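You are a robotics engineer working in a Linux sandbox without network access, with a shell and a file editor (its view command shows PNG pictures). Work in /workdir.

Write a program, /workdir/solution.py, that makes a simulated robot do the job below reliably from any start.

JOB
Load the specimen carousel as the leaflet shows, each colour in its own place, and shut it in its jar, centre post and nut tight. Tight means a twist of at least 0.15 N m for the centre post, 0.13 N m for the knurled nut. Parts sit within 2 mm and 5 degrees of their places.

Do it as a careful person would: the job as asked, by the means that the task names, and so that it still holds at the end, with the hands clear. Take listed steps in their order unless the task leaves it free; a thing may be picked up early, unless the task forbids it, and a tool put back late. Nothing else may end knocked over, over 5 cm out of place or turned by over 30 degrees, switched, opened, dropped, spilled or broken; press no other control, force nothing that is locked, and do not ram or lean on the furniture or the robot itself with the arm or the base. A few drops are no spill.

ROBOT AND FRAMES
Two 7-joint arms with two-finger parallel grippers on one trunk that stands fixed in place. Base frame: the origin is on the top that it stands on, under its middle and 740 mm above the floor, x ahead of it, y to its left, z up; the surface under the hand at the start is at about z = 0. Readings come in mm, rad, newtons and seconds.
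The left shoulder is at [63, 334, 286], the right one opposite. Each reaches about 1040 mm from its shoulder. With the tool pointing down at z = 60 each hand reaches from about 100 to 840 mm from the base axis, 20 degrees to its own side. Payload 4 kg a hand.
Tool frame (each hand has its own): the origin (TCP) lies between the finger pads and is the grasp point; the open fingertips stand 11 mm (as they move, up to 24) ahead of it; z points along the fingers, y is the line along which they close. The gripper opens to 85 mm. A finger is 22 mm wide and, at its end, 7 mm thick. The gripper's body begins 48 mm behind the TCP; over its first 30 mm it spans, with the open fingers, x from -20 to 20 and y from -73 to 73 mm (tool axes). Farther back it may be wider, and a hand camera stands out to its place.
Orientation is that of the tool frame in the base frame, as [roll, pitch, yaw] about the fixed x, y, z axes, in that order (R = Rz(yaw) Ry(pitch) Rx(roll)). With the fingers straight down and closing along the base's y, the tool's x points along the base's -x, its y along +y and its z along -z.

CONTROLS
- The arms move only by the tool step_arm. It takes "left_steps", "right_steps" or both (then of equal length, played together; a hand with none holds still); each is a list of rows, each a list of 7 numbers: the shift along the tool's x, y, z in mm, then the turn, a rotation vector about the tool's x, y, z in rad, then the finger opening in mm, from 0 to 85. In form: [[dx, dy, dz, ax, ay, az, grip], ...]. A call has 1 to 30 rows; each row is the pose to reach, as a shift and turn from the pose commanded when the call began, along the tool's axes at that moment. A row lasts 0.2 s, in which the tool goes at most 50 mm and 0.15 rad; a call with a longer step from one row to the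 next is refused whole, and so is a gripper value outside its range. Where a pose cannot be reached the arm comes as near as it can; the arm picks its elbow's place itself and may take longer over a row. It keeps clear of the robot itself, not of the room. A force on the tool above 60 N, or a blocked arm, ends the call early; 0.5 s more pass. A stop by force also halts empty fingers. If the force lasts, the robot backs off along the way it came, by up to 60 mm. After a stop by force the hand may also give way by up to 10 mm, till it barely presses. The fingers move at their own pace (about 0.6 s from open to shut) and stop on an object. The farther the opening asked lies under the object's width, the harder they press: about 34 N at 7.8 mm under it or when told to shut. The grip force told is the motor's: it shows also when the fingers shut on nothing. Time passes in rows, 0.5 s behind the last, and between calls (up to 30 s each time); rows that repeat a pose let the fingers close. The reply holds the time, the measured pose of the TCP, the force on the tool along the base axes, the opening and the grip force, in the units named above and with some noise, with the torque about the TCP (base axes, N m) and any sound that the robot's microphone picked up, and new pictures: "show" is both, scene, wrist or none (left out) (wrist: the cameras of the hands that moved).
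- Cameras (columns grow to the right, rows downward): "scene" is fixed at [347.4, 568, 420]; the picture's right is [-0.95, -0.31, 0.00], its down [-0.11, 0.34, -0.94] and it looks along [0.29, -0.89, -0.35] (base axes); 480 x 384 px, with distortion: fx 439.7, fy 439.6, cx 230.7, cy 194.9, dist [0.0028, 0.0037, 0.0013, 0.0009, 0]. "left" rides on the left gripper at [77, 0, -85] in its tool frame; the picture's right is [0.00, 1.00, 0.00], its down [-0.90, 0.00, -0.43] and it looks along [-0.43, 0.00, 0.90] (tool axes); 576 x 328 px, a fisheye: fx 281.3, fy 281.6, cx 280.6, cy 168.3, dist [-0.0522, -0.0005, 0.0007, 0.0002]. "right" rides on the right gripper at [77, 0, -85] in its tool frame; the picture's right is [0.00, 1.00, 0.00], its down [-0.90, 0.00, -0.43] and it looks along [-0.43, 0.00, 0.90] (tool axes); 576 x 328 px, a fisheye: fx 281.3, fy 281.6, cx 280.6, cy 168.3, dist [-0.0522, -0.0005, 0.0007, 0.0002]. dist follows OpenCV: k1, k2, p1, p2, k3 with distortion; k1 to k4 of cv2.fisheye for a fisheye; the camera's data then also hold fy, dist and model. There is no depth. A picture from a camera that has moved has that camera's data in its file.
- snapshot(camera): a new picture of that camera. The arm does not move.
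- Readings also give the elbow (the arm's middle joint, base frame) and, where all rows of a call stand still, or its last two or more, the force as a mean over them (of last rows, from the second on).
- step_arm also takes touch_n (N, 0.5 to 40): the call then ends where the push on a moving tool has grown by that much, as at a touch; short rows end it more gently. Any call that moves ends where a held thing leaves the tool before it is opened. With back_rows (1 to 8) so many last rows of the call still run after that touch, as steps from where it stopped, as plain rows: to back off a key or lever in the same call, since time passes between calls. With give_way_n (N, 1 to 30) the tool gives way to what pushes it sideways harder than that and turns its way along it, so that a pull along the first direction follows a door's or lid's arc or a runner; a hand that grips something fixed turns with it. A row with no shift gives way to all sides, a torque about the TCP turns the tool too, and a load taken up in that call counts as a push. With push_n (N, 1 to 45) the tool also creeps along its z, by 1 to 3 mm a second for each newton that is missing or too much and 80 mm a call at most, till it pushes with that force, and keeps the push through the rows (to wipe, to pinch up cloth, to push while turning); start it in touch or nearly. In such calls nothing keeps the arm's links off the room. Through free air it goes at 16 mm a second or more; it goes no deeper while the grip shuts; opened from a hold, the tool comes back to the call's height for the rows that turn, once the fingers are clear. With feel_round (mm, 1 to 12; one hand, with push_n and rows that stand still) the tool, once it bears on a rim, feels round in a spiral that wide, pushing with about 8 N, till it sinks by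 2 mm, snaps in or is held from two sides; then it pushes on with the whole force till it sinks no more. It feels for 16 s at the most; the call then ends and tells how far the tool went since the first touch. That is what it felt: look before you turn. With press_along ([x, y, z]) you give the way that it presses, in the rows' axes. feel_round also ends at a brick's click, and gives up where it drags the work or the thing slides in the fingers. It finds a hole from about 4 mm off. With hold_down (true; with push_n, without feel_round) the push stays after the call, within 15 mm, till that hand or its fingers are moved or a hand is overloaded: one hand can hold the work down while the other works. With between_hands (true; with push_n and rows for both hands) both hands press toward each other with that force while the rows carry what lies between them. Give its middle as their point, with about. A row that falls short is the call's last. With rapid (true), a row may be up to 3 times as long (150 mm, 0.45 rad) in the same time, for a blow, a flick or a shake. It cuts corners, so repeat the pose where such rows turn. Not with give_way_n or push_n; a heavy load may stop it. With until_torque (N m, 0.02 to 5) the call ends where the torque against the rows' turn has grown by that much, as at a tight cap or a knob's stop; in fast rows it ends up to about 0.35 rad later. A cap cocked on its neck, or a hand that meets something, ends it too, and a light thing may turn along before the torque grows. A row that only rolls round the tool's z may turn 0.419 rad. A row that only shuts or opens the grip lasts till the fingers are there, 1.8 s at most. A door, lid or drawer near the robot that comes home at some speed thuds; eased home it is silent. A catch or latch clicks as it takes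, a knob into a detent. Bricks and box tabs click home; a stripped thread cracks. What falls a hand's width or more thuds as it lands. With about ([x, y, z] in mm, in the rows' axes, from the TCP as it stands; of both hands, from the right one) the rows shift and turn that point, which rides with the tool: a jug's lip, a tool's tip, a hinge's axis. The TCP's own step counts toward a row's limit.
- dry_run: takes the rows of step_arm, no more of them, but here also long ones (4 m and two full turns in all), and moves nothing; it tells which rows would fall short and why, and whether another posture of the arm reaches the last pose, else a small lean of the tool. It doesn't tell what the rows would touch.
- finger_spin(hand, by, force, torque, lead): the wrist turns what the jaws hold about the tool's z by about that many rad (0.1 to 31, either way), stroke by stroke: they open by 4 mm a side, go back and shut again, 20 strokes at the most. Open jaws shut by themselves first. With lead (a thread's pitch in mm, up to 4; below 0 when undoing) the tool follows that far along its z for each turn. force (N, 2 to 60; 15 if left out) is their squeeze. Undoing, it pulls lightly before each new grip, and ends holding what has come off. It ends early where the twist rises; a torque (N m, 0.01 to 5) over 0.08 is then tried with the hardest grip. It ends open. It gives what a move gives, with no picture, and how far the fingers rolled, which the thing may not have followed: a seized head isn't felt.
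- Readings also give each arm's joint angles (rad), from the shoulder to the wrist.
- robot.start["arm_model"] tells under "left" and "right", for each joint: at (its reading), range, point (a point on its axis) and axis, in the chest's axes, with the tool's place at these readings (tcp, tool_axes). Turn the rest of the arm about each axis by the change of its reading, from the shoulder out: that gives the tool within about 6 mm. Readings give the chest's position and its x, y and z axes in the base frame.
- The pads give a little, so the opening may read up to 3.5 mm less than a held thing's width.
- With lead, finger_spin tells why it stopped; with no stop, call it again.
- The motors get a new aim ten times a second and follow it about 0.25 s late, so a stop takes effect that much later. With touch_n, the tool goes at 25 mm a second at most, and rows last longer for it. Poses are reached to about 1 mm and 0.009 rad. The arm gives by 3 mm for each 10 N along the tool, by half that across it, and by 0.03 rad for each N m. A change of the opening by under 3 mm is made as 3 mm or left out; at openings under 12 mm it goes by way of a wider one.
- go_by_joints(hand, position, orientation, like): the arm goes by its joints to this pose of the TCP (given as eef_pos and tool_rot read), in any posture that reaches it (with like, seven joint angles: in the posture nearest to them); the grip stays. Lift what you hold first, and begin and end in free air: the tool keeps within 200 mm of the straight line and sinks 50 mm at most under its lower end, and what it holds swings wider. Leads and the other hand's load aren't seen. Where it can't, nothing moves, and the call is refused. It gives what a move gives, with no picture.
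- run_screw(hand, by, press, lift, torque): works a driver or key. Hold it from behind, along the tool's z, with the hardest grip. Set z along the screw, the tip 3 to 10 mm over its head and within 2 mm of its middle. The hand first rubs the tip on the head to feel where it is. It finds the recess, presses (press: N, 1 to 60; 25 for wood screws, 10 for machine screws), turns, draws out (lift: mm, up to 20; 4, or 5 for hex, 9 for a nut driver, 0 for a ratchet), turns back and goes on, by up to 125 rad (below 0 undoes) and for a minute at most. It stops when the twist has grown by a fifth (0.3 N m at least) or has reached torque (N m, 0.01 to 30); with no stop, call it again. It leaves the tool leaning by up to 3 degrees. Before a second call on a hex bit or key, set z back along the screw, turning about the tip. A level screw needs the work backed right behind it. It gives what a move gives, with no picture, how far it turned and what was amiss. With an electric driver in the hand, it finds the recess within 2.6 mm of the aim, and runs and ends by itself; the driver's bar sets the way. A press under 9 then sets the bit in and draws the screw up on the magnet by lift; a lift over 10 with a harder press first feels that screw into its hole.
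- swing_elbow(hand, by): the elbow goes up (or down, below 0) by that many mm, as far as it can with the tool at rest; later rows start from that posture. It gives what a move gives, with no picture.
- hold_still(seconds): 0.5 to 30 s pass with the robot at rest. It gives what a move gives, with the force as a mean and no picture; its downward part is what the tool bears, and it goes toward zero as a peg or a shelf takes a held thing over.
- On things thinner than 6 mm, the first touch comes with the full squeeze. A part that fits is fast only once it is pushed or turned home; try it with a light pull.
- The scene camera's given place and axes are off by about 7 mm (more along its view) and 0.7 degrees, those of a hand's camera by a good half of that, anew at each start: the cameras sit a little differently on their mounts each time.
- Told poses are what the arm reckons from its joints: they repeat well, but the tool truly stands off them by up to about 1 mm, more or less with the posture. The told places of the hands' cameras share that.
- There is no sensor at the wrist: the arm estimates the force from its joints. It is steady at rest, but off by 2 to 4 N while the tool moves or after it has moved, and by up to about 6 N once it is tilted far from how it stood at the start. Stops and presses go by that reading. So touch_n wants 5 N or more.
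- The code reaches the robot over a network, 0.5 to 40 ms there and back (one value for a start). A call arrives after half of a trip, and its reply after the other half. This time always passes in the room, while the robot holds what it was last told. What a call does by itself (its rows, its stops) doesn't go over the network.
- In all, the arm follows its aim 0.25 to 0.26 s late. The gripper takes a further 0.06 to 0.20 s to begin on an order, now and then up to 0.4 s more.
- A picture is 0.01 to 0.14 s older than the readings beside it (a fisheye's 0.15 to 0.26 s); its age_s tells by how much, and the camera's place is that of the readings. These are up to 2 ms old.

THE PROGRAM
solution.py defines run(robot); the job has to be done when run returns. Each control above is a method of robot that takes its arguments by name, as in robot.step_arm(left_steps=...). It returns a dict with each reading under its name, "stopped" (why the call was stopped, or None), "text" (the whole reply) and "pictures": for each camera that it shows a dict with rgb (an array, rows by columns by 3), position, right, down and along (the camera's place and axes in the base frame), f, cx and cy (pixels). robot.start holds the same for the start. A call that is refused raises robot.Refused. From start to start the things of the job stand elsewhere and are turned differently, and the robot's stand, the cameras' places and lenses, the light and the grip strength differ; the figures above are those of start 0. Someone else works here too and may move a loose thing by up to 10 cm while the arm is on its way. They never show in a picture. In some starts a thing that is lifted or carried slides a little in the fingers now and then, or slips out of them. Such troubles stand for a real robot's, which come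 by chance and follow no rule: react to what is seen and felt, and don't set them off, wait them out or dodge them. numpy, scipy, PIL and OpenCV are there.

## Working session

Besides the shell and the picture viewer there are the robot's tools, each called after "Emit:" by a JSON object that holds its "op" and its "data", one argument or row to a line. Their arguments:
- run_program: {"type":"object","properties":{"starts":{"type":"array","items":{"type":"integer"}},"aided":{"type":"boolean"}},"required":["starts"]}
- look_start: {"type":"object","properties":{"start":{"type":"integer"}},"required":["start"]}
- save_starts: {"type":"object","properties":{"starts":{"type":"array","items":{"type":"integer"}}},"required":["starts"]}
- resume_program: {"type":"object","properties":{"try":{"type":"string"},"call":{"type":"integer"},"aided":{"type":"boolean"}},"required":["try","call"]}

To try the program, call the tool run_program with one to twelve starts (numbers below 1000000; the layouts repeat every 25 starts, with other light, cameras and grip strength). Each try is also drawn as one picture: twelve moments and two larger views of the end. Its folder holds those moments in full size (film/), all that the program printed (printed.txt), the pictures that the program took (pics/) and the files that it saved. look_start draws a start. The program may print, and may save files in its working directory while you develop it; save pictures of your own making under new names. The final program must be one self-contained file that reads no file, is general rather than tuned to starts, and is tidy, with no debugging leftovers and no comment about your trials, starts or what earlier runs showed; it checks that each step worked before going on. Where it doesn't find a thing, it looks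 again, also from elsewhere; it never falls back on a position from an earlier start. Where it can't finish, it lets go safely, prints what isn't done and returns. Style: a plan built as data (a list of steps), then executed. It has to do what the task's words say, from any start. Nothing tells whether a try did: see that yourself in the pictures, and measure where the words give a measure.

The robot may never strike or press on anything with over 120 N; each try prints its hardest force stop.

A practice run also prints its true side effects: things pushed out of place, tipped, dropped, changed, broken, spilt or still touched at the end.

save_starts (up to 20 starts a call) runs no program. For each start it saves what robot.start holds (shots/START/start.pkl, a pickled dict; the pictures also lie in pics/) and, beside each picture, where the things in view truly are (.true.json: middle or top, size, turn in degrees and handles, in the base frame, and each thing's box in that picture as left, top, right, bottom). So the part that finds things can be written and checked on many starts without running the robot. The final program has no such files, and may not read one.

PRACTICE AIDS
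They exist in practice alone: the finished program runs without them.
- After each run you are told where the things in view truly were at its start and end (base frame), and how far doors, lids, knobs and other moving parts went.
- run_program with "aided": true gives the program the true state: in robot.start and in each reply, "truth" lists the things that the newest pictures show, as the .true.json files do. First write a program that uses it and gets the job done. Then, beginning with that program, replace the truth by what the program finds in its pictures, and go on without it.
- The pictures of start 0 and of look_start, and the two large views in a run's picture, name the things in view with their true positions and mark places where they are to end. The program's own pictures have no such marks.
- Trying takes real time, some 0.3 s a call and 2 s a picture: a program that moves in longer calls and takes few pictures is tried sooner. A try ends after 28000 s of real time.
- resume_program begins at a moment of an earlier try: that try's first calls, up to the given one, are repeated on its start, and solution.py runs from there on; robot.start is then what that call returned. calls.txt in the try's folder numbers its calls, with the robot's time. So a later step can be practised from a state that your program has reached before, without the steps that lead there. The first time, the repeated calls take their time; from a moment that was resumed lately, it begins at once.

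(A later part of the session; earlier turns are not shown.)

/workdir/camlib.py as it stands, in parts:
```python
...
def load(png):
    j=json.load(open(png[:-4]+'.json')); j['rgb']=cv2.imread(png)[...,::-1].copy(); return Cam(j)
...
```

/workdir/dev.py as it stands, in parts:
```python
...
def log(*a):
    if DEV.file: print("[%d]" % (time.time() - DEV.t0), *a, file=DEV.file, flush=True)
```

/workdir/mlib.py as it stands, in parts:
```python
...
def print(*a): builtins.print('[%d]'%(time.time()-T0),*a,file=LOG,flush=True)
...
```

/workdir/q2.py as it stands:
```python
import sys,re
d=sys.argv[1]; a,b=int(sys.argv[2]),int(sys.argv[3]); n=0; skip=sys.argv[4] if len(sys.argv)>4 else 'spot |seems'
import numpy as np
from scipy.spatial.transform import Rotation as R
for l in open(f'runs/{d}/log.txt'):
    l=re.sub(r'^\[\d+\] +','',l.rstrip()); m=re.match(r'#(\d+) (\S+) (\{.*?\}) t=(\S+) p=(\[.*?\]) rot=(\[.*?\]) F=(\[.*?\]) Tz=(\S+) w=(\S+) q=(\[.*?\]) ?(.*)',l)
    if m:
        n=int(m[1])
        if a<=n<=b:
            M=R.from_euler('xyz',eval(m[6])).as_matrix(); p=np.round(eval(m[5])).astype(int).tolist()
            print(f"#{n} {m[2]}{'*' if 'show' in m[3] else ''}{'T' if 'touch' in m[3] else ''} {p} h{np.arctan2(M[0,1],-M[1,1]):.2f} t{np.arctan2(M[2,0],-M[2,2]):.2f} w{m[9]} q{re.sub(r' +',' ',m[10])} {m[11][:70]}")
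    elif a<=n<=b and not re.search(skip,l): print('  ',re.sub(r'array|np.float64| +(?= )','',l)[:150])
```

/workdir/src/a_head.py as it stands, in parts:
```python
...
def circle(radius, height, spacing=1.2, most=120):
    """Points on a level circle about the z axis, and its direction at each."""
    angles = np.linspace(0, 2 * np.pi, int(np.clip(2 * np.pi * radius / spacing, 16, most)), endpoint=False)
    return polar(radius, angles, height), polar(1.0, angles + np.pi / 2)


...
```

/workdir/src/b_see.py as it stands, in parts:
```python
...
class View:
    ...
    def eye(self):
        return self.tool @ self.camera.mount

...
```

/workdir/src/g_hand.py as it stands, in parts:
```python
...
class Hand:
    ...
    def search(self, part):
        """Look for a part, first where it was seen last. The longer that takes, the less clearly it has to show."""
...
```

Emit:
{"op": "run_program", "data": {
  "starts": [1,2,3,4,5,6,7,8]
}}

```text
start 1: the program ran to its end; ended at 451 s after 125 calls; force stops 0; side effects: none; picture: runs/014_start1/film.png
truly, at the start (base frame, mm): jar base middle [541.0, -339.0, 28.0], turned 142.0 degrees; carousel plate middle [329.0, -142.0, 12.0], turned 168.0 degrees; small mount middle [781.0, -422.0, 10.0], turned 140.0 degrees; grounding collar middle [921.0, -480.0, 5.0], turned 122.0 degrees; small mount middle [745.0, -372.0, 10.0], turned 121.0 degrees; grounding collar middle [856.0, -366.0, 5.0], turned 137.0 degrees; small mount middle [882.0, -515.0, 10.0], turned 108.0 degrees; grounding collar middle [832.0, -288.0, 5.0], turned 141.0 degrees; pin stub middle [487.0, -33.0, 13.0], turned 141.0 degrees; pin stub middle [517.0, 5.0, 13.0], turned 141.0 degrees; pin stub middle [412.0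, 27.0, 13.0], turned 141.0 degrees; pin stub middle [442.0, 65.0, 13.0], turned 141.0 degrees; pin stub middle [592.0, -56.0, 13.0], turned 141.0 degrees; pin stub middle [524.0, -63.0, 13.0], turned 141.0 degrees; pin stub middle [479.0, 35.0, 13.0], turned 141.0 degrees; pin stub middle [449.0, -3.0, 13.0], turned 141.0 degrees
truly, at the end (base frame, mm): jar base middle [550.0, -326.0, 28.0], turned 142.0 degrees; carousel plate middle [329.0, -142.0, 12.0], turned 168.0 degrees; small mount middle [781.0, -422.0, 10.0], turned 140.0 degrees; grounding collar middle [921.0, -480.0, 5.0], turned 122.0 degrees; small mount middle [745.0, -372.0, 10.0], turned 121.0 degrees; grounding collar middle [856.0, -366.0, 5.0], turned 137.0 degrees; small mount middle [882.0, -515.0, 10.0], turned 108.0 degrees; grounding collar middle [832.0, -288.0, 5.0], turned 141.0 degrees; pin stub middle [487.0, -33.0, 13.0], turned 141.0 degrees; pin stub middle [517.0, 5.0, 13.0], turned 141.0 degrees; pin stub middle [412.0, 27.0, 13.0], turned 141.0 degrees; pin stub middle [442.0, 65.0, 13.0], turned 141.0 degrees; pin stub middle [592.0, -56.0, 13.0], turned 141.0 degrees; pin stub middle [524.0, -63.0, 13.0], turned 141.0 degrees; pin stub middle [479.0, 35.0, 13.0], turned 141.0 degrees; pin stub middle [449.0, -3.0, 13.0], turned 141.0 degrees
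wander: the arm didn't get where it was sent (stopped in row 14 (right hand): the arm was blocked (upper arm on something outside); the commanded pose is now the measured one)
wander: the arm didn't get where it was sent (stopped in row 14 (right hand): the arm was blocked (upper arm on something outside); the commanded pose is now the measured one)
wander: the arm didn't get where it was sent (stopped in row 14 (right hand): the arm was blocked (upper arm on something outside); the commanded pose is now the measured one)
wander: the arm didn't get where it was sent (stopped in row 14 (right hand): the arm was blocked (upper arm on something outside); the commanded pose is now the measured one)
wander: the arm didn't get where it was sent (stopped in row 14 (right hand): the arm was blocked (upper arm on something outside); the commanded pose is now the measured one)
wander: the arm didn't get where it was sent (stopped in row 14 (right hand): the arm was blocked (upper arm on something outside); the commanded pose is now the measured one)
wander: the arm didn't get where it was sent (stopped in row 16 (right hand): the arm was blocked (upper arm on something outside); the commanded pose is now the measured one)
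wander: the arm didn't get where it was sent (None)
take the hand away: the arm didn't get where it was sent (None)
Not done: wander

start 2: the program ran to its end; ended at 370 s after 105 calls; force stops 0; side effects: none; picture: runs/014_start2/film.png
truly, at the start (base frame, mm): jar base middle [557.0, -357.0, 28.0], turned 146.0 degrees; carousel plate middle [321.0, -126.0, 12.0], turned 146.0 degrees; small mount middle [828.0, -425.0, 10.0], turned 123.0 degrees; grounding collar middle [895.0, -504.0, 5.0], turned 119.0 degrees; small mount middle [783.0, -398.0, 10.0], turned 113.0 degrees; grounding collar middle [750.0, -318.0, 5.0], turned 131.0 degrees; small mount middle [927.0, -389.0, 10.0], turned 119.0 degrees; grounding collar middle [755.0, -229.0, 5.0], turned 112.0 degrees; pin stub middle [485.0, -68.0, 13.0], turned 132.0 degrees; pin stub middle [521.0, -36.0, 13.0], turned 132.0 degrees; pin stub middle [421.0, 3.0, 13.0], turned 132.0 degrees; pin stub middle [456.0, 36.0, 13.0], turned 132.0 degrees; pin stub middle [585.0, -107.0, 13.0], turned 132.0 degrees; pin stub middle [517.0, -104.0, 13.0], turned 132.0 degrees; pin stub middle [488.0, 0.0, 13.0], turned 132.0 degrees; pin stub middle [453.0, -32.0, 13.0], turned 132.0 degrees
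truly, at the end (base frame, mm): jar base middle [571.0, -342.0, 28.0], turned 142.0 degrees; carousel plate middle [321.0, -126.0, 12.0], turned 146.0 degrees; small mount middle [828.0, -425.0, 10.0], turned 123.0 degrees; grounding collar middle [895.0, -504.0, 5.0], turned 119.0 degrees; small mount middle [783.0, -398.0, 10.0], turned 113.0 degrees; grounding collar middle [750.0, -318.0, 5.0], turned 131.0 degrees; small mount middle [927.0, -389.0, 10.0], turned 119.0 degrees; grounding collar middle [755.0, -229.0, 5.0], turned 112.0 degrees; pin stub middle [485.0, -68.0, 13.0], turned 132.0 degrees; pin stub middle [521.0, -36.0, 13.0], turned 132.0 degrees; pin stub middle [421.0, 3.0, 13.0], turned 132.0 degrees; pin stub middle [456.0, 36.0, 13.0], turned 132.0 degrees; pin stub middle [585.0, -107.0, 13.0], turned 132.0 degrees; pin stub middle [517.0, -104.0, 13.0], turned 132.0 degrees; pin stub middle [488.0, 0.0, 13.0], turned 132.0 degrees; pin stub middle [453.0, -32.0, 13.0], turned 132.0 degrees
wander: the arm didn't get where it was sent (stopped in row 16 (right hand): the arm was blocked (upper arm on something outside); the commanded pose is now the measured one)
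wander: the arm didn't get where it was sent (stopped in row 16 (right hand): the arm was blocked (upper arm on something outside); the commanded pose is now the measured one)
wander: the arm didn't get where it was sent (stopped in row 17 (right hand): the arm was blocked (upper arm on something outside); the commanded pose is now the measured one)
wander: the arm didn't get where it was sent (stopped in row 16 (right hand): the arm was blocked (upper arm on something outside); the commanded pose is now the measured one)
wander: the arm didn't get where it was sent (stopped in row 17 (right hand): the arm was blocked (upper arm on something outside); the commanded pose is now the measured one)
wander: the arm didn't get where it was sent (None)
The carousel is loaded and shut in its jar.

start 3: the program ran to its end; ended at 310 s after 101 calls; force stops 0; side effects: none; picture: runs/014_start3/film.png
truly, at the start (base frame, mm): jar base middle [555.0, -336.0, 28.0], turned 135.0 degrees; carousel plate middle [320.0, -126.0, 12.0], turned 162.0 degrees; small mount middle [660.0, -442.0, 10.0], turned 143.0 degrees; grounding collar middle [921.0, -432.0, 5.0], turned 141.0 degrees; small mount middle [806.0, -410.0, 10.0], turned 125.0 degrees; grounding collar middle [871.0, -392.0, 5.0], turned 147.0 degrees; small mount middle [863.0, -480.0, 10.0], turned 127.0 degrees; grounding collar middle [751.0, -258.0, 5.0], turned 101.0 degrees; pin stub middle [478.0, -62.0, 13.0], turned 132.0 degrees; pin stub middle [514.0, -30.0, 13.0], turned 132.0 degrees; pin stub middle [414.0, 9.0, 13.0], turned 132.0 degrees; pin stub middle [450.0, 41.0, 13.0], turned 132.0 degrees; pin stub middle [578.0, -102.0, 13.0], turned 132.0 degrees; pin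 stub middle [510.0, -98.0, 13.0], turned 132.0 degrees; pin stub middle [482.0, 6.0, 13.0], turned 132.0 degrees; pin stub middle [446.0, -27.0, 13.0], turned 132.0 degrees
truly, at the end (base frame, mm): jar base middle [555.0, -336.0, 28.0], turned 135.0 degrees; carousel plate middle [320.0, -126.0, 12.0], turned 162.0 degrees; small mount middle [660.0, -442.0, 10.0], turned 143.0 degrees; grounding collar middle [921.0, -432.0, 5.0], turned 141.0 degrees; small mount middle [806.0, -410.0, 10.0], turned 125.0 degrees; grounding collar middle [871.0, -392.0, 5.0], turned 147.0 degrees; small mount middle [863.0, -480.0, 10.0], turned 127.0 degrees; grounding collar middle [751.0, -258.0, 5.0], turned 101.0 degrees; pin stub middle [478.0, -62.0, 13.0], turned 132.0 degrees; pin stub middle [514.0, -30.0, 13.0], turned 132.0 degrees; pin stub middle [414.0, 9.0, 13.0], turned 132.0 degrees; pin stub middle [450.0, 41.0, 13.0], turned 132.0 degrees; pin stub middle [578.0, -102.0, 13.0], turned 132.0 degrees; pin stub middle [510.0, -98.0, 13.0], turned 132.0 degrees; pin stub middle [482.0, 6.0, 13.0], turned 132.0 degrees; pin stub middle [446.0, -27.0, 13.0], turned 132.0 degrees
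wander: the arm didn't get where it was sent (stopped in row 16 (right hand): the arm was blocked; the commanded pose is now the measured one)
The carousel is loaded and shut in its jar.

start 4: the program ran to its end; ended at 270 s after 84 calls; force stops 0; side effects: none; picture: runs/014_start4/film.png
truly, at the start (base frame, mm): jar base middle [539.0, -368.0, 28.0], turned 133.0 degrees; carousel plate middle [316.0, -127.0, 12.0], turned 166.0 degrees; small mount middle [692.0, -411.0, 10.0], turned 113.0 degrees; grounding collar middle [934.0, -490.0, 5.0], turned 144.0 degrees; small mount middle [773.0, -391.0, 10.0], turned 121.0 degrees; grounding collar middle [773.0, -286.0, 5.0], turned 151.0 degrees; small mount middle [907.0, -410.0, 10.0], turned 122.0 degrees; grounding collar middle [846.0, -322.0, 5.0], turned 131.0 degrees; pin stub middle [482.0, -72.0, 13.0], turned 129.0 degrees; pin stub middle [519.0, -42.0, 13.0], turned 129.0 degrees; pin stub middle [422.0, 3.0, 13.0], turned 129.0 degrees; pin stub middle [459.0, 33.0, 13.0], turned 129.0 degrees; pin stub middle [579.0, -117.0, 13.0], turned 129.0 degrees; pin stub middle [512.0, -109.0, 13.0], turned 129.0 degrees; pin stub middle [489.0, -4.0, 13.0], turned 129.0 degrees; pin stub middle [452.0, -34.0, 13.0], turned 129.0 degrees
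truly, at the end (base frame, mm): jar base middle [465.0, -315.0, 28.0], turned 133.0 degrees; carousel plate middle [316.0, -127.0, 12.0], turned 166.0 degrees; small mount middle [692.0, -411.0, 10.0], turned 113.0 degrees; grounding collar middle [934.0, -490.0, 5.0], turned 144.0 degrees; small mount middle [773.0, -391.0, 10.0], turned 121.0 degrees; grounding collar middle [773.0, -286.0, 5.0], turned 151.0 degrees; small mount middle [907.0, -410.0, 10.0], turned 122.0 degrees; grounding collar middle [846.0, -322.0, 5.0], turned 131.0 degrees; pin stub middle [482.0, -72.0, 13.0], turned 129.0 degrees; pin stub middle [519.0, -42.0, 13.0], turned 129.0 degrees; pin stub middle [422.0, 3.0, 13.0], turned 129.0 degrees; pin stub middle [459.0, 33.0, 13.0], turned 129.0 degrees; pin stub middle [579.0, -117.0, 13.0], turned 129.0 degrees; pin stub middle [512.0, -109.0, 13.0], turned 129.0 degrees; pin stub middle [489.0, -4.0, 13.0], turned 129.0 degrees; pin stub middle [452.0, -34.0, 13.0], turned 129.0 degrees
find the parts: the base's red ring doesn't show clearly
The carousel is loaded and shut in its jar.

start 5: the program ran to its end; ended at 307 s after 81 calls; force stops 0; side effects: none; picture: runs/014_start5/film.png
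truly, at the start (base frame, mm): jar base middle [580.0, -325.0, 28.0], turned 136.0 degrees; carousel plate middle [409.0, -132.0, 12.0], turned 140.0 degrees; small mount middle [793.0, -416.0, 10.0], turned 146.0 degrees; grounding collar middle [1001.0, -434.0, 5.0], turned 102.0 degrees; small mount middle [744.0, -376.0, 10.0], turned 120.0 degrees; grounding collar middle [867.0, -271.0, 5.0], turned 134.0 degrees; small mount middle [933.0, -456.0, 10.0], turned 169.0 degrees; grounding collar middle [919.0, -342.0, 5.0], turned 108.0 degrees; pin stub middle [518.0, -65.0, 13.0], turned 134.0 degrees; pin stub middle [553.0, -32.0, 13.0], turned 134.0 degrees; pin stub middle [452.0, 4.0, 13.0], turned 134.0 degrees; pin stub middle [487.0, 38.0, 13.0], turned 134.0 degrees; pin stub middle [619.0, -102.0, 13.0], turned 134.0 degrees; pin stub middle [551.0, -100.0, 13.0], turned 134.0 degrees; pin stub middle [520.0, 3.0, 13.0], turned 134.0 degrees; pin stub middle [485.0, -30.0, 13.0], turned 134.0 degrees
truly, at the end (base frame, mm): jar base middle [580.0, -325.0, 28.0], turned 136.0 degrees; carousel plate middle [409.0, -132.0, 12.0], turned 140.0 degrees; small mount middle [793.0, -416.0, 10.0], turned 146.0 degrees; grounding collar middle [1001.0, -434.0, 5.0], turned 102.0 degrees; small mount middle [744.0, -376.0, 10.0], turned 120.0 degrees; grounding collar middle [867.0, -271.0, 5.0], turned 134.0 degrees; small mount middle [933.0, -456.0, 10.0], turned 169.0 degrees; grounding collar middle [919.0, -342.0, 5.0], turned 108.0 degrees; pin stub middle [518.0, -65.0, 13.0], turned 134.0 degrees; pin stub middle [553.0, -32.0, 13.0], turned 134.0 degrees; pin stub middle [452.0, 4.0, 13.0], turned 134.0 degrees; pin stub middle [487.0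, 38.0, 13.0], turned 134.0 degrees; pin stub middle [619.0, -102.0, 13.0], turned 134.0 degrees; pin stub middle [551.0, -100.0, 13.0], turned 134.0 degrees; pin stub middle [520.0, 3.0, 13.0], turned 134.0 degrees; pin stub middle [485.0, -30.0, 13.0], turned 134.0 degrees
The carousel is loaded and shut in its jar.

start 6: the program ran to its end; ended at 268 s after 78 calls; force stops 0; side effects: none; picture: runs/014_start6/film.png
truly, at the start (base frame, mm): jar base middle [518.0, -334.0, 28.0], turned 130.0 degrees; carousel plate middle [364.0, -151.0, 12.0], turned 147.0 degrees; small mount middle [814.0, -474.0, 10.0], turned 128.0 degrees; grounding collar middle [914.0, -390.0, 5.0], turned 126.0 degrees; small mount middle [709.0, -404.0, 10.0], turned 155.0 degrees; grounding collar middle [875.0, -337.0, 5.0], turned 143.0 degrees; small mount middle [881.0, -456.0, 10.0], turned 134.0 degrees; grounding collar middle [743.0, -268.0, 5.0], turned 117.0 degrees; pin stub middle [468.0, -52.0, 13.0], turned 142.0 degrees; pin stub middle [497.0, -14.0, 13.0], turned 142.0 degrees; pin stub middle [392.0, 7.0, 13.0], turned 142.0 degrees; pin stub middle [422.0, 45.0, 13.0], turned 142.0 degrees; pin stub middle [573.0, -73.0, 13.0], turned 142.0 degrees; pin stub middle [505.0, -81.0, 13.0], turned 142.0 degrees; pin stub middle [459.0, 16.0, 13.0], turned 142.0 degrees; pin stub middle [430.0, -22.0, 13.0], turned 142.0 degrees
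truly, at the end (base frame, mm): jar base middle [518.0, -334.0, 28.0], turned 130.0 degrees; carousel plate middle [364.0, -151.0, 12.0], turned 147.0 degrees; small mount middle [814.0, -474.0, 10.0], turned 128.0 degrees; grounding collar middle [914.0, -390.0, 5.0], turned 126.0 degrees; small mount middle [709.0, -404.0, 10.0], turned 155.0 degrees; grounding collar middle [875.0, -337.0, 5.0], turned 143.0 degrees; small mount middle [881.0, -456.0, 10.0], turned 134.0 degrees; grounding collar middle [743.0, -268.0, 5.0], turned 117.0 degrees; pin stub middle [468.0, -52.0, 13.0], turned 142.0 degrees; pin stub middle [497.0, -14.0, 13.0], turned 142.0 degrees; pin stub middle [392.0, 7.0, 13.0], turned 142.0 degrees; pin stub middle [422.0, 45.0, 13.0], turned 142.0 degrees; pin stub middle [573.0, -73.0, 13.0], turned 142.0 degrees; pin stub middle [505.0, -81.0, 13.0], turned 142.0 degrees; pin stub middle [459.0, 16.0, 13.0], turned 142.0 degrees; pin stub middle [430.0, -22.0, 13.0], turned 142.0 degrees
The carousel is loaded and shut in its jar.

start 7: the program ran to its end; ended at 1386 s after 399 calls; force stops 0; side effects: none; picture: runs/014_start7/film.png
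truly, at the start (base frame, mm): jar base middle [520.0, -320.0, 28.0], turned 147.0 degrees; carousel plate middle [357.0, -152.0, 12.0], turned 154.0 degrees; small mount middle [844.0, -312.0, 10.0], turned 99.0 degrees; grounding collar middle [932.0, -480.0, 5.0], turned 118.0 degrees; small mount middle [763.0, -298.0, 10.0], turned 152.0 degrees; grounding collar middle [906.0, -414.0, 5.0], turned 143.0 degrees; small mount middle [857.0, -449.0, 10.0], turned 125.0 degrees; grounding collar middle [867.0, -363.0, 5.0], turned 148.0 degrees; pin stub middle [507.0, -44.0, 13.0], turned 140.0 degrees; pin stub middle [538.0, -8.0, 13.0], turned 140.0 degrees; pin stub middle [434.0, 18.0, 13.0], turned 140.0 degrees; pin stub middle [465.0, 54.0, 13.0], turned 140.0 degrees; pin stub middle [611.0, -70.0, 13.0], turned 140.0 degrees; pin stub middle [543.0, -76.0, 13.0], turned 140.0 degrees; pin stub middle [501.0, 23.0, 13.0], turned 140.0 degrees; pin stub middle [470.0, -13.0, 13.0], turned 140.0 degrees
truly, at the end (base frame, mm): jar base middle [520.0, -320.0, 28.0], turned 147.0 degrees; carousel plate middle [357.0, -152.0, 12.0], turned 154.0 degrees; small mount middle [844.0, -312.0, 10.0], turned 99.0 degrees; grounding collar middle [932.0, -480.0, 5.0], turned 118.0 degrees; small mount middle [763.0, -298.0, 10.0], turned 152.0 degrees; grounding collar middle [906.0, -414.0, 5.0], turned 143.0 degrees; small mount middle [857.0, -449.0, 10.0], turned 125.0 degrees; grounding collar middle [867.0, -363.0, 5.0], turned 148.0 degrees; pin stub middle [507.0, -44.0, 13.0], turned 140.0 degrees; pin stub middle [538.0, -8.0, 13.0], turned 140.0 degrees; pin stub middle [434.0, 18.0, 13.0], turned 140.0 degrees; pin stub middle [465.0, 54.0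, 13.0], turned 140.0 degrees; pin stub middle [611.0, -70.0, 13.0], turned 140.0 degrees; pin stub middle [543.0, -76.0, 13.0], turned 140.0 degrees; pin stub middle [501.0, 23.0, 13.0], turned 140.0 degrees; pin stub middle [470.0, -13.0, 13.0], turned 140.0 degrees
wander: the arm didn't get where it was sent (stopped in row 19 (right hand): the arm was blocked (upper arm on something outside); the commanded pose is now the measured one)
wander: the arm didn't get where it was sent (stopped in row 19 (right hand): the arm was blocked (upper arm on something outside); the commanded pose is now the measured one)
wander: the arm didn't get where it was sent (stopped in row 19 (right hand): the arm was blocked (upper arm on something outside); the commanded pose is now the measured one)
wander: the arm didn't get where it was sent (stopped in row 19 (right hand): the arm was blocked (upper arm on something outside); the commanded pose is now the measured one)
wander: the arm didn't get where it was sent (stopped in row 19 (right hand): the arm was blocked (upper arm on something outside); the commanded pose is now the measured one)
wander: the arm didn't get where it was sent (stopped in row 20 (right hand): the arm was blocked (upper arm on something outside); the commanded pose is now the measured one)
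wander: the arm didn't get where it was sent (stopped in row 19 (right hand): the arm was blocked (upper arm on something outside); the commanded pose is now the measured one)
wander: the arm didn't get where it was sent (stopped in row 20 (right hand): the arm was blocked (upper arm on something outside); the commanded pose is now the measured one)
Not done: wander

start 8: the program ran to its end; ended at 275 s after 86 calls; force stops 0; side effects: none; picture: runs/014_start8/film.png
truly, at the start (base frame, mm): jar base middle [549.0, -375.0, 28.0], turned 132.0 degrees; carousel plate middle [307.0, -136.0, 12.0], turned 144.0 degrees; small mount middle [825.0, -416.0, 10.0], turned 121.0 degrees; grounding collar middle [903.0, -408.0, 5.0], turned 131.0 degrees; small mount middle [691.0, -309.0, 10.0], turned 164.0 degrees; grounding collar middle [865.0, -357.0, 5.0], turned 143.0 degrees; small mount middle [855.0, -452.0, 10.0], turned 148.0 degrees; grounding collar middle [776.0, -238.0, 5.0], turned 114.0 degrees; pin stub middle [459.0, -64.0, 13.0], turned 123.0 degrees; pin stub middle [499.0, -37.0, 13.0], turned 123.0 degrees; pin stub middle [406.0, 17.0, 13.0], turned 123.0 degrees; pin stub middle [446.0, 43.0, 13.0], turned 123.0 degrees; pin stub middle [552.0, -117.0, 13.0], turned 123.0 degrees; pin stub middle [485.0, -104.0, 13.0], turned 123.0 degrees; pin stub middle [473.0, 3.0, 13.0], turned 123.0 degrees; pin stub middle [433.0, -23.0, 13.0], turned 123.0 degrees
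truly, at the end (base frame, mm): jar base middle [597.0, -432.0, 28.0], turned 132.0 degrees; carousel plate middle [307.0, -136.0, 12.0], turned 144.0 degrees; small mount middle [825.0, -416.0, 10.0], turned 121.0 degrees; grounding collar middle [903.0, -408.0, 5.0], turned 131.0 degrees; small mount middle [691.0, -309.0, 10.0], turned 164.0 degrees; grounding collar middle [865.0, -357.0, 5.0], turned 143.0 degrees; small mount middle [855.0, -452.0, 10.0], turned 148.0 degrees; grounding collar middle [776.0, -238.0, 5.0], turned 114.0 degrees; pin stub middle [459.0, -64.0, 13.0], turned 123.0 degrees; pin stub middle [499.0, -37.0, 13.0], turned 123.0 degrees; pin stub middle [406.0, 17.0, 13.0], turned 123.0 degrees; pin stub middle [446.0, 43.0, 13.0], turned 123.0 degrees; pin stub middle [552.0, -117.0, 13.0], turned 123.0 degrees; pin stub middle [485.0, -104.0, 13.0], turned 123.0 degrees; pin stub middle [473.0, 3.0, 13.0], turned 123.0 degrees; pin stub middle [433.0, -23.0, 13.0], turned 123.0 degrees
find the parts: the base's red ring doesn't show clearly
The carousel is loaded and shut in its jar.
```

```bash
cd /workdir; for s in 1 2 3 7; do n=$(grep -m1 blocked runs/014_start$s/log.txt | grep -o '#[0-9]*' | head -1 | tr -d '#'); echo "--- $s $n"; python3 q2.py 014_start$s $((n-3)) $((n+3)) | cut -c1-170; done; grep -h POST runs/014_start[34568]/log.txt | awk '{print $4,$8}' | sort -n | tail -8 | tr '\n' ';'; grep -c RESET runs/014*/log.txt
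```

```text
--- 1 22
#19 step[20]* [860, -575, 93] h0.00 t0.45 w14.5/0 q[-0.49 1.34 -0.85 0.45 0.73 1.06 0.19] the right upper arm leant on something, up to 9 N
#20 step[6]* [860, -470, 93] h0.00 t0.45 w14.5/0 q[-0.42 1.24 -0.8 0.72 0.8 0.94 -0.1 ] the right upper arm leant on something, up to 9 N
   POST sag 33 bend 0.85 q5 0.94 err 0.3
   GOAL [ 549.96 -139.29 70. -0.67 0.82] swing -1.05 bend 0.41
#21 step[15]* [550, -139, 70] h-0.67 t0.82 w30.5/0 q[ 1.33 1.01 0.82 1.85 0.36 0.42 -1.83] 
   POST sag 54 bend 0.41 q5 0.42 err 0.4
   GOAL [ 915.1 -444.14 70. 0.57 0.82] swing 0.70 bend 0.78
#22 step[16]* [884, -431, 117] h0.45 t0.83 w30.5/0 q[-0.68 1.38 -1.24 0.96 0.95 0.61 0.4 ] the right upper arm leant on something, up to 37 N hardest press of ba
   TROUBLE the arm didn't get where it was sent (stopped in row 14 (right hand): the arm was blocked (upper arm on something outside); the commanded pose
   === STEP wander
#23 step[2] [885, -431, 148] h0.46 t0.83 w30.5/0 q[-0.68 1.35 -1.27 0.92 0.91 0.68 0.42] hardest press of base, trunk or arm so far: 54 N stops so far: 1
   LOOK [377.11 -7.91 0. ]
#24 swin[0] [884, -431, 148] h0.45 t0.83 w30.5/0 q[-0.42 1.08 -0.26 0.94 -0.61 0.61 1.23] hardest press of base, trunk or arm so far: 54 N stops so far: 1
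#25 step[22]* [342, -57, 58] h0.00 t0.41 w14.5/0 q[ 1.6 0.67 0.78 2.3 -0.93 0.14 -0.08] hardest press of base, trunk or arm so far: 54 N stops so far: 1
--- 2 12
#9 step[13]* [561, -357, 100] h-0.00 t0.00 w85.3/0 q[-0.33 0.73 -0.46 1.59 0.38 0.91 -0.26] 
#10 step[14]* [561, -357, 100] h1.40 t-0.00 w85.3/0 q[-0.52 0.84 -0.82 1.59 0.7 1.03 0.89] 
   calibrated [ 558.02 -357.72 0. ] 1.0 [ 74.82 0.51 -80.51] [137. 153. 166.]
   rack (504.53448486328125, -51.28141784667969) (48.81364822387695, 194.55210876464844) 41.866981506347656
   === STEP wander
   GOAL [553.4 -64.9 70. -0.37 0.58] swing -0.87 bend 0.36
#11 step[17]* [553, -65, 71] h-0.37 t0.58 w30.4/0 q[ 1.15 0.83 0.6 1.8 0.26 0.36 -1.37] 
   POST sag 22 bend 0.36 q5 0.36 err 0.8
   GOAL [ 908.93 -465.83 70. 0.54 0.82] swing 0.70 bend 0.73
#12 step[17]* [904, -467, 102] h0.52 t0.82 w30.4/0 q[-0.63 1.46 -1.27 0.68 0.76 0.78 0.74] the right upper arm leant on something, up to 61 N hardest press of ba
   TROUBLE the arm didn't get where it was sent (stopped in row 16 (right hand): the arm was blocked (upper arm on something outside); the commanded pose
   === STEP wander
#13 step[2] [904, -467, 134] h0.52 t0.82 w30.4/0 q[-0.62 1.42 -1.28 0.64 0.73 0.84 0.74] hardest press of base, trunk or arm so far: 57 N stops so far: 1
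   GOAL [553.4 -64.9 70. -0.37 0.58] swing -0.87 bend 0.36
#14 swin[0] [904, -467, 133] h0.52 t0.82 w30.4/0 q[-0.46 1.23 -0.34 0.65 -0.45 0.8 1.18] hardest press of base, trunk or arm so far: 57 N stops so far: 1
#15 step[18]* [553, -66, 70] h-0.37 t0.58 w30.4/0 q[ 1.4 1.04 1.09 1.81 -0.82 0.48 -0.44] hardest press of base, trunk or arm so far: 57 N stops so far: 1
   POST sag 95 bend 0.36 q5 0.48 err 0.5
   GOAL [ 908.93 -465.83 70. 0.54 0.82] swing 0.70 bend 0.73
--- 3 32
#29 step[5]* [749, 118, 66] h-0.00 t0.45 w14.8/0 q[ 0.68 1.29 0. 0.45 0.31 1.06 -0.78] 
   POST sag -3 bend 1.06 q5 1.06 err 0.6
   LOOK [694.24 68.82 0. ]
#30 step[7]* [657, 27, 66] h0.00 t0.45 w14.8/0 q[ 0.68 0.93 0.05 1.3 0.42 0.59 -0.97] 
#31 step[6]* [656, 115, 66] h0.00 t0.45 w14.8/0 q[ 0.78 1.05 0.04 1.01 0.38 0.78 -1. ] 
   POST sag -1 bend 0.76 q5 0.79 err 0.4
   GOAL [ 900.17 -308.54 70. 0.73 0.82] swing 0.70 bend 0.65
#32 step[16]* [906, -312, 115] h0.71 t0.82 w29.5/0 q[-0.47 1.41 -1.19 0.75 0.67 0.73 0.76] the right upper arm leant on something, up to 56 N hardest press of ba
   TROUBLE the arm didn't get where it was sent (stopped in row 16 (right hand): the arm was blocked; the commanded pose is now the measured one)
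   === STEP wander
#33 step[2] [904, -308, 134] h0.72 t0.82 w29.5/0 q[-0.45 1.4 -1.21 0.68 0.63 0.83 0.78] hardest press of base, trunk or arm so far: 45 N stops so far: 1
   GOAL [ 480.66 -464.52 70. 1.1 0. ] swing 1.40 bend 0.66
#34 swin[0] [904, -309, 134] h0.72 t0.82 w29.5/0 q[-0.26 1.2 -0.25 0.7 -0.58 0.82 1.25] hardest press of base, trunk or arm so far: 45 N stops so far: 1
#35 step[16]* [479, -463, 63] h1.10 t-0.00 w29.5/0 q[-0.28 0.64 0.04 1.85 -0.04 0.66 1.45] hardest press of base, trunk or arm so far: 45 N stops so far: 1
   POST sag 3 bend 0.64 q5 0.66 err 0.0
   LOOK [ 572.25 -266.07 0. ]
--- 7 73
#70 step[15]* [599, -527, 88] h-1.39 t0.00 w29.9/0 q[-0.09 0.86 0.49 1.33 -0.43 1.05 -0.74] 
   POST sag 15 bend 0.98 q5 1.05 err 0.3
   GOAL [ 580.8 -288.58 70. -1.48 0.82] swing -1.57 bend 1.04
#71 step[9]* [581, -289, 70] h-1.48 t0.82 w29.9/0 q[ 0.97 1.21 0.99 1.42 -0.13 1.04 -1.74] 
   POST sag 83 bend 1.04 q5 1.04 err 0.6
   GOAL [ 939.17 -399.91 70. 0.45 0.99] swing 0.52 bend 0.34
#72 swin[0] [581, -289, 70] h-1.48 t0.82 w29.9/0 q[ 0.67 1.02 0.34 1.4 0.53 1.13 -2.25] 
#73 step[21]* [924, -407, 126] h0.34 t0.99 w29.9/0 q[-0.64 1.4 -1.18 1.02 1.17 0.35 0.09] the right upper arm leant on something, up to 61 N hardest press of ba
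   TROUBLE the arm didn't get where it was sent (stopped in row 19 (right hand): the arm was blocked (upper arm on something outside); the commanded pose
   === STEP wander
#74 step[2] [923, -407, 155] h0.35 t0.99 w29.9/0 q[-0.65 1.38 -1.23 1. 1.11 0.42 0.13] hardest press of base, trunk or arm so far: 59 N stops so far: 1
   GOAL [ 465.31 -400.24 70. 0.01 0. ] swing 0.17 bend 0.60
#75 swin[0] [924, -407, 155] h0.35 t0.99 w29.9/0 q[-0.34 1.09 -0.18 1.02 -1.12 0.43 1.57] hardest press of base, trunk or arm so far: 59 N stops so far: 1
#76 step[17]* [465, -400, 70] h0.01 t0.00 w29.9/0 q[ 0.22 0.63 0.57 1.97 -0.52 0.69 0.68] hardest press of base, trunk or arm so far: 59 N stops so far: 1
   POST sag 16 bend 0.60 q5 0.69 err 0.6
   GOAL [555.49 54.46 70. 2.24 0. ] swing 1.57 bend 1.10
117 0.72;127 0.53;142 0.91;144 0.57;180 1.18;195 0.70;219 1.04;231 0.73;runs/014_start1/log.txt:0
runs/014_start2/log.txt:1
runs/014_start3/log.txt:0
runs/014_start4/log.txt:0
runs/014_start5/log.txt:3
runs/014_start6/log.txt:1
runs/014_start7/log.txt:0
runs/014_start8/log.txt:0
```

View /workdir/runs/014_start7/film.png

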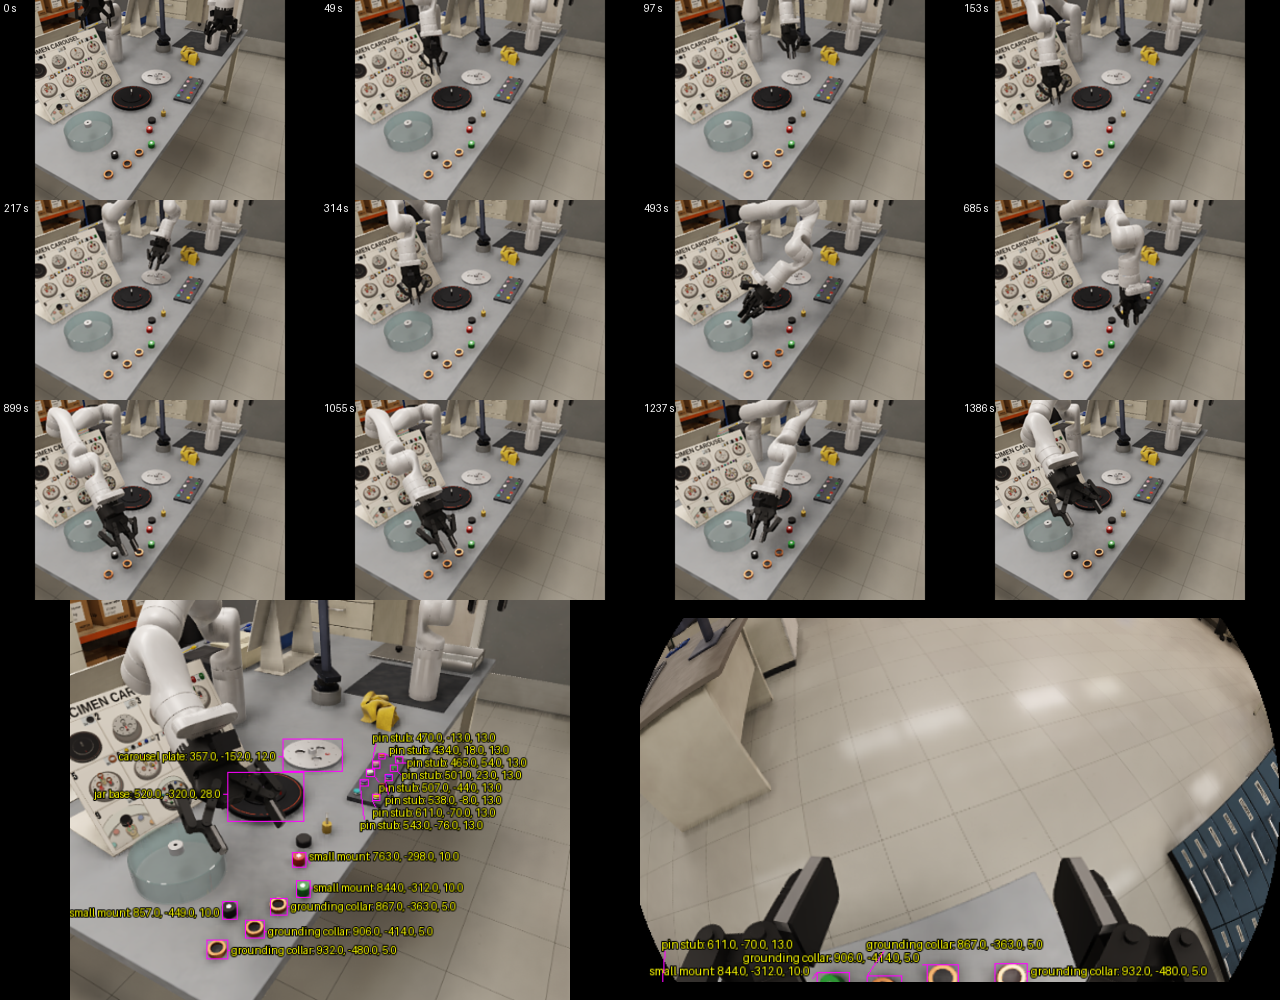

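```bash
cd /workdir; cat > lean.py <<'E'
import re,glob,numpy as np,cv2
im=np.full((600,900,3),255,np.uint8); P=lambda a,b:(int((a+1.5)*300),int((b-.2)*400))
for a in np.arange(-1.5,1.5,.25): cv2.line(im,P(a,0),P(a,2),(220,220,220)); cv2.putText(im,'%.2f'%a,(P(a,0)[0],12),0,.4,(0,0,0))
for b in np.arange(.2,1.7,.1): cv2.line(im,P(-2,b),P(2,b),(220,220,220)); cv2.putText(im,'%.1f'%b,(0,P(0,b)[1]),0,.4,(0,0,0))
L=[]
for f in sorted(glob.glob('runs/01[1234]*/log.txt')):
    for l in open(f):
        m=re.search(r'#(\d+) .* p=(\[.*?\]).* q=\[(.*?)\](.*)',l)
        if not m: continue
        q=np.array(m[3].split(),float); j=np.random.uniform(-.04,.04,2)*('014' not in f)
        if 'leant' in m[4]: L.append((f[5:17],m[1],q[:2].tolist(),m[4][:50])); cv2.circle(im,P(*q[:2]),4,(0,0,255),-1)
        else: cv2.circle(im,P(*(q[:2]+j)),1 if '014' not in f else 2,(200,0,0) if '014' in f else (0,150,0),-1)
cv2.imwrite('v/m1.png',im); seen=set()
for r in L:
    k=(r[0],round(r[2][0],1),round(r[2][1],1))
    if k not in seen and (r[0][:3]!='013'): seen.add(k); print(r)
E
python3 lean.py; python3 - <<'E'
import pickle
s=pickle.load(open('/workdir/shots/0/start.pkl','rb')); import pprint; pprint.pprint(s['arm_model']['right'],width=200)
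E
```

```text
('014_start1/l', '19', [-0.49, 1.34], ' the right upper arm leant on something, up to 9 N')
('014_start1/l', '20', [-0.42, 1.24], ' the right upper arm leant on something, up to 9 N')
('014_start1/l', '22', [-0.68, 1.38], ' the right upper arm leant on something, up to 37 ')
('014_start1/l', '106', [-0.6, 1.49], ' the right upper arm leant on something, up to 54 ')
('014_start1/l', '121', [-0.46, 1.38], ' the right upper arm leant on something, up to 56 ')
('014_start2/l', '12', [-0.63, 1.46], ' the right upper arm leant on something, up to 61 ')
('014_start2/l', '37', [-0.61, 1.55], ' the right upper arm leant on something, up to 54 ')
('014_start2/l', '39', [-0.46, 1.32], ' right hand out of reach, approached as far as the')
('014_start2/l', '43', [-0.38, 1.33], ' the right upper arm leant on something, up to 22 ')
('014_start2/l', '53', [-0.3, 1.42], ' the right upper arm leant on something, up to 46 ')
('014_start2/l', '54', [-0.06, 1.21], ' the right upper arm leant on something, up to 46 ')
('014_start3/l', '32', [-0.47, 1.41], ' the right upper arm leant on something, up to 56 ')
('014_start4/l', '80', [-0.6, 1.43], ' the right upper arm leant on something, up to 44 ')
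('014_start4/l', '81', [-0.32, 1.24], ' the right upper arm leant on something, up to 43 ')
('014_start5/l', '60', [-0.43, 1.41], ' the right upper arm leant on something, up to 36 ')
('014_start5/l', '61', [-0.1, 1.16], ' the right upper arm leant on something, up to 36 ')
('014_start6/l', '13', [-0.63, 1.41], ' the right upper arm leant on something, up to 8 N')
('014_start6/l', '14', [1.0, 1.16], ' the right upper arm leant on something, up to 5 N')
('014_start7/l', '73', [-0.64, 1.4], ' the right upper arm leant on something, up to 61 ')
('014_start7/l', '165', [-0.65, 1.41], ' the right upper arm leant on something, up to 63 ')
('014_start7/l', '302', [-0.65, 1.46], ' the right upper arm leant on something, up to 60 ')
('014_start7/l', '349', [-0.63, 1.48], ' the right upper arm leant on something, up to 58 ')
('014_start8/l', '69', [-0.53, 1.41], ' the right upper arm leant on something, up to 13 ')
('014_start8/l', '70', [-0.19, 1.17], ' the right upper arm leant on something, up to 10 ')
('014_start8/l', '73', [0.04, 1.46], ' the right upper arm leant on something, up to 27 ')
{'at': [0.49288, 0.4393, 1.10619, 1.46136, -0.3906, 1.4762, -2.53247],
 'axis': [[0.0, 0.0, 1.0], [-0.4732, 0.881, 0.0], [-0.3747, -0.2013, -0.905], [0.5008, 0.7776, -0.3803], [-0.8165, 0.5701, 0.0905], [0.5724, 0.82, -0.0012], [-0.0025, 0.0032, 1.0]],
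 'point': [[60.0, -330.0, -128.3], [62.5, -334.7, 0.0], [144.4, -298.0, 190.4], [226.4, -250.7, 378.4], [399.8, -364.6, 357.1], [486.4, -424.8, 347.5], [486.9, -425.2, 180.1]],
 'range': [[-3.05433, 3.05433], [-2.19911, 2.19911], [-3.05433, 3.05433], [0.03491, 2.53073], [-3.05433, 3.05433], [-2.04204, 2.04204], [-3.05433, 3.05433]],
 'slides': [False, False, False, False, False, False, False],
 'tcp': [487.3, -425.7, 38.0],
 'tool_axes': [[-1.0, 0.0004, -0.0025], [0.0004, 1.0, -0.0032], [0.0025, -0.0032, -1.0]]}
```

View /workdir/v/m1.png

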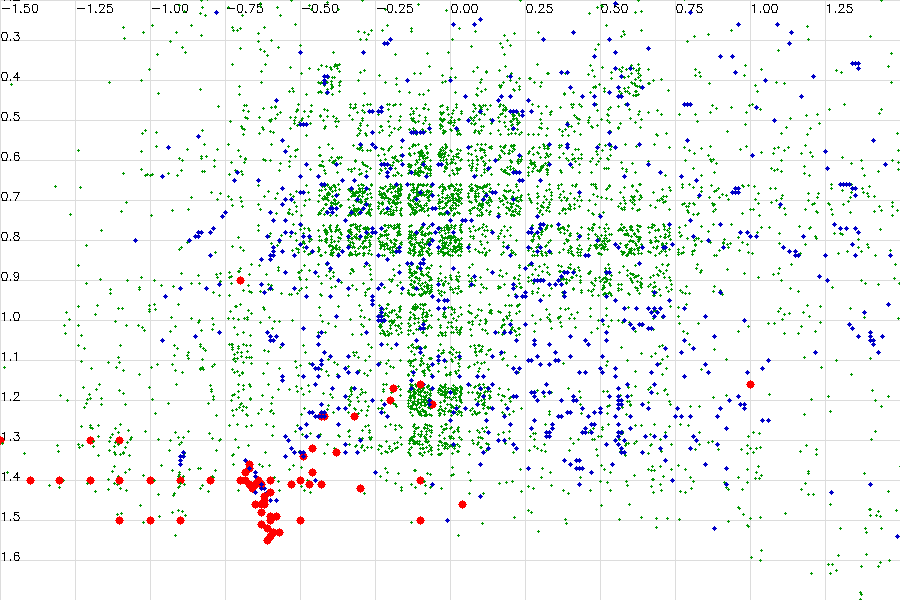

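```bash
cd /workdir; ls runs/014_start5 | head; sed -n 8,14p runs/014_start5/calls.txt | cut -c1-400; sed -n 30,36p runs/014_start5/log.txt | cut -c1-330
```

```text
calls.txt
film
film.png
log.txt
meta.pkl
pics
printed.txt
solution.py
8 22.0 s step_arm
9 25.1 s step_arm
10 28.3 s step_arm
11 48.3 s step_arm
12 51.5 s step_arm
13 53.2 s step_arm
14 57.7 s step_arm
[127] spot black stub 0.75 [486.  39.  12.]
[127] spot pink stub 0.74 [484. -30.  12.]
[127] spot orange stub 0.73 [451.   5.  12.]
[127] spot purple stub 0.73 [ 551. -100.   12.]
[127] spot yellow stub 0.72 [ 619. -101.   12.]
[128] spot green stub 0.88 [519.   4.  12.]
[128] spot blue stub 0.87 [553. -31.  12.]
```

```bash
cd /workdir; cat > ik.py <<'E'
import pickle,re,glob,numpy as np
from scipy.spatial.transform import Rotation as R
M=pickle.load(open('/workdir/shots/0/start.pkl','rb'))['arm_model']['right']; AT=np.array(M['at']); AX=np.array(M['axis']); AX/=np.linalg.norm(AX,axis=1)[:,None]; PT=np.array(M['point'])+[0,0,285.7]; TCP=np.array(M['tcp'])+[0,0,285.7]; TA=R.from_matrix(np.array(M['tool_axes']).T).as_matrix(); RG=np.array(M['range'])
K=np.array([[[0,-a[2],a[1]],[a[2],0,-a[0]],[-a[1],a[0],0]] for a in AX]); K2=K@K
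def fk(q):
    Rm=np.eye(3); t=np.zeros(3); A=[];P=[]
    for i in range(7):
        A.append(Rm@AX[i]); P.append(Rm@PT[i]+t); d=q[i]-AT[i]; r=np.eye(3)+np.sin(d)*K[i]+(1-np.cos(d))*K2[i]; t=t+Rm@(PT[i]-r@PT[i]); Rm=Rm@r
    p=Rm@TCP+t; A=np.array(A); P=np.array(P)
    return p,Rm@TA,np.vstack([np.cross(A,p-P).T/1000,A.T]),P
def rv(m):
    v=np.array([m[2,1]-m[1,2],m[0,2]-m[2,0],m[1,0]-m[0,1]])/2; s=np.linalg.norm(v); return v*(np.arcsin(min(s,1))/s if s>1e-9 else 1)
def step(q,p,Rt,k=0,pref=None,W=np.ones(7),it=3):
    for j in range(it):
        a,b,J,_=fk(q); e=np.r_[(p-a)/1000,rv(Rt@b.T)]; JW=J*W; Ji=JW.T@np.linalg.inv(JW@J.T+1e-5*np.eye(6)); dq=Ji@e
        if j==0 and np.any(k): dq+=(np.eye(7)-Ji@J)@(k*(pref-q))
        q=np.clip(q+np.clip(dq,-.4,.4),RG[:,0],RG[:,1])
    return q
def psi(q):
    P=fk(q)[3]; S=P[1]; u=P[5]-S; u/=np.linalg.norm(u); E=P[3]-S; up=np.array([0,0,1.])-u[2]*u; up/=np.linalg.norm(up); return np.arctan2(E@np.cross(up,u),E@up)
def tp(s): return R.from_rotvec([0,0,s[3]]).as_matrix()@R.from_rotvec([0,-s[4],0]).as_matrix()@np.diag([1,-1,-1])
def data(pat='runs/014*/log.txt'):
    D=[]
    for f in sorted(glob.glob(pat)):
        prev=None
        for l in open(f):
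            m=re.search(r'#(\d+) (\w+)\[(\d+)\] (\{.*?\}) t=(\S+) p=(\[.*?\]) rot=(\[.*?\]) .* q=\[(.*?)\](.*)',l)
            if not m: continue
            q=np.array(m[8].split(),float); T=R.from_euler('xyz',eval(m[7])).as_matrix(); s=np.r_[eval(m[6]),np.arctan2(T[0,1],-T[1,1]),np.arctan2(T[2,0],-T[2,2])]
            if prev and m[2]=='step' and int(m[3])>3 and 'leant' not in m[9] and 'stopped' not in m[9] and 'reach' not in m[9] and int(m[1])>3: D.append((prev[0],prev[1],s,q,int(m[3]),f[9:16]+'#'+m[1]))
            prev=(s,q)
    return D
def predict(d,**kw):
    s0,q,s1,q1,n,_=d
    for t in np.linspace(0,1,n+1)[1:]:
        s=s0+(s1-s0)*t; q=step(q,s[:3],tp(s),it=2,**kw)
    return q
if __name__=='__main__':
    D=data(); print(len(D)); D=D[::4]
    print('fk err',np.median([np.linalg.norm(fk(d[3])[0]-d[2][:3]) for d in D]))
    real=np.array([psi(d[3]) for d in D]); before=np.array([psi(d[1]) for d in D]); print('no change',np.percentile(abs(real-before),[50,80,95]))
    for name,kw in [('minnorm',{}),('k.02',dict(k=.02,pref=np.zeros(7))),('k.05',dict(k=.05,pref=np.zeros(7))),('W',dict(W=np.array([1,1,1,1,3,3,3]))),('W2',dict(W=np.array([3,3,3,3,1,1,1])))]:
        e=np.array([psi(predict(d,**kw)) for d in D])-real; print(name,np.percentile(abs(e),[50,80,95]).round(3))
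E
time python3 ik.py
```

```text
837
fk err 2.994784947453891
no change [0.2301292  0.61728086 1.02194876]
minnorm [0.014 0.045 0.539]
k.02 [0.077 0.139 0.385]
k.05 [0.157 0.262 0.441]
W [0.093 0.252 0.691]
W2 [0.09  0.238 0.398]
real	0m4.718s
user	0m4.861s
sys	0m0.036s
```

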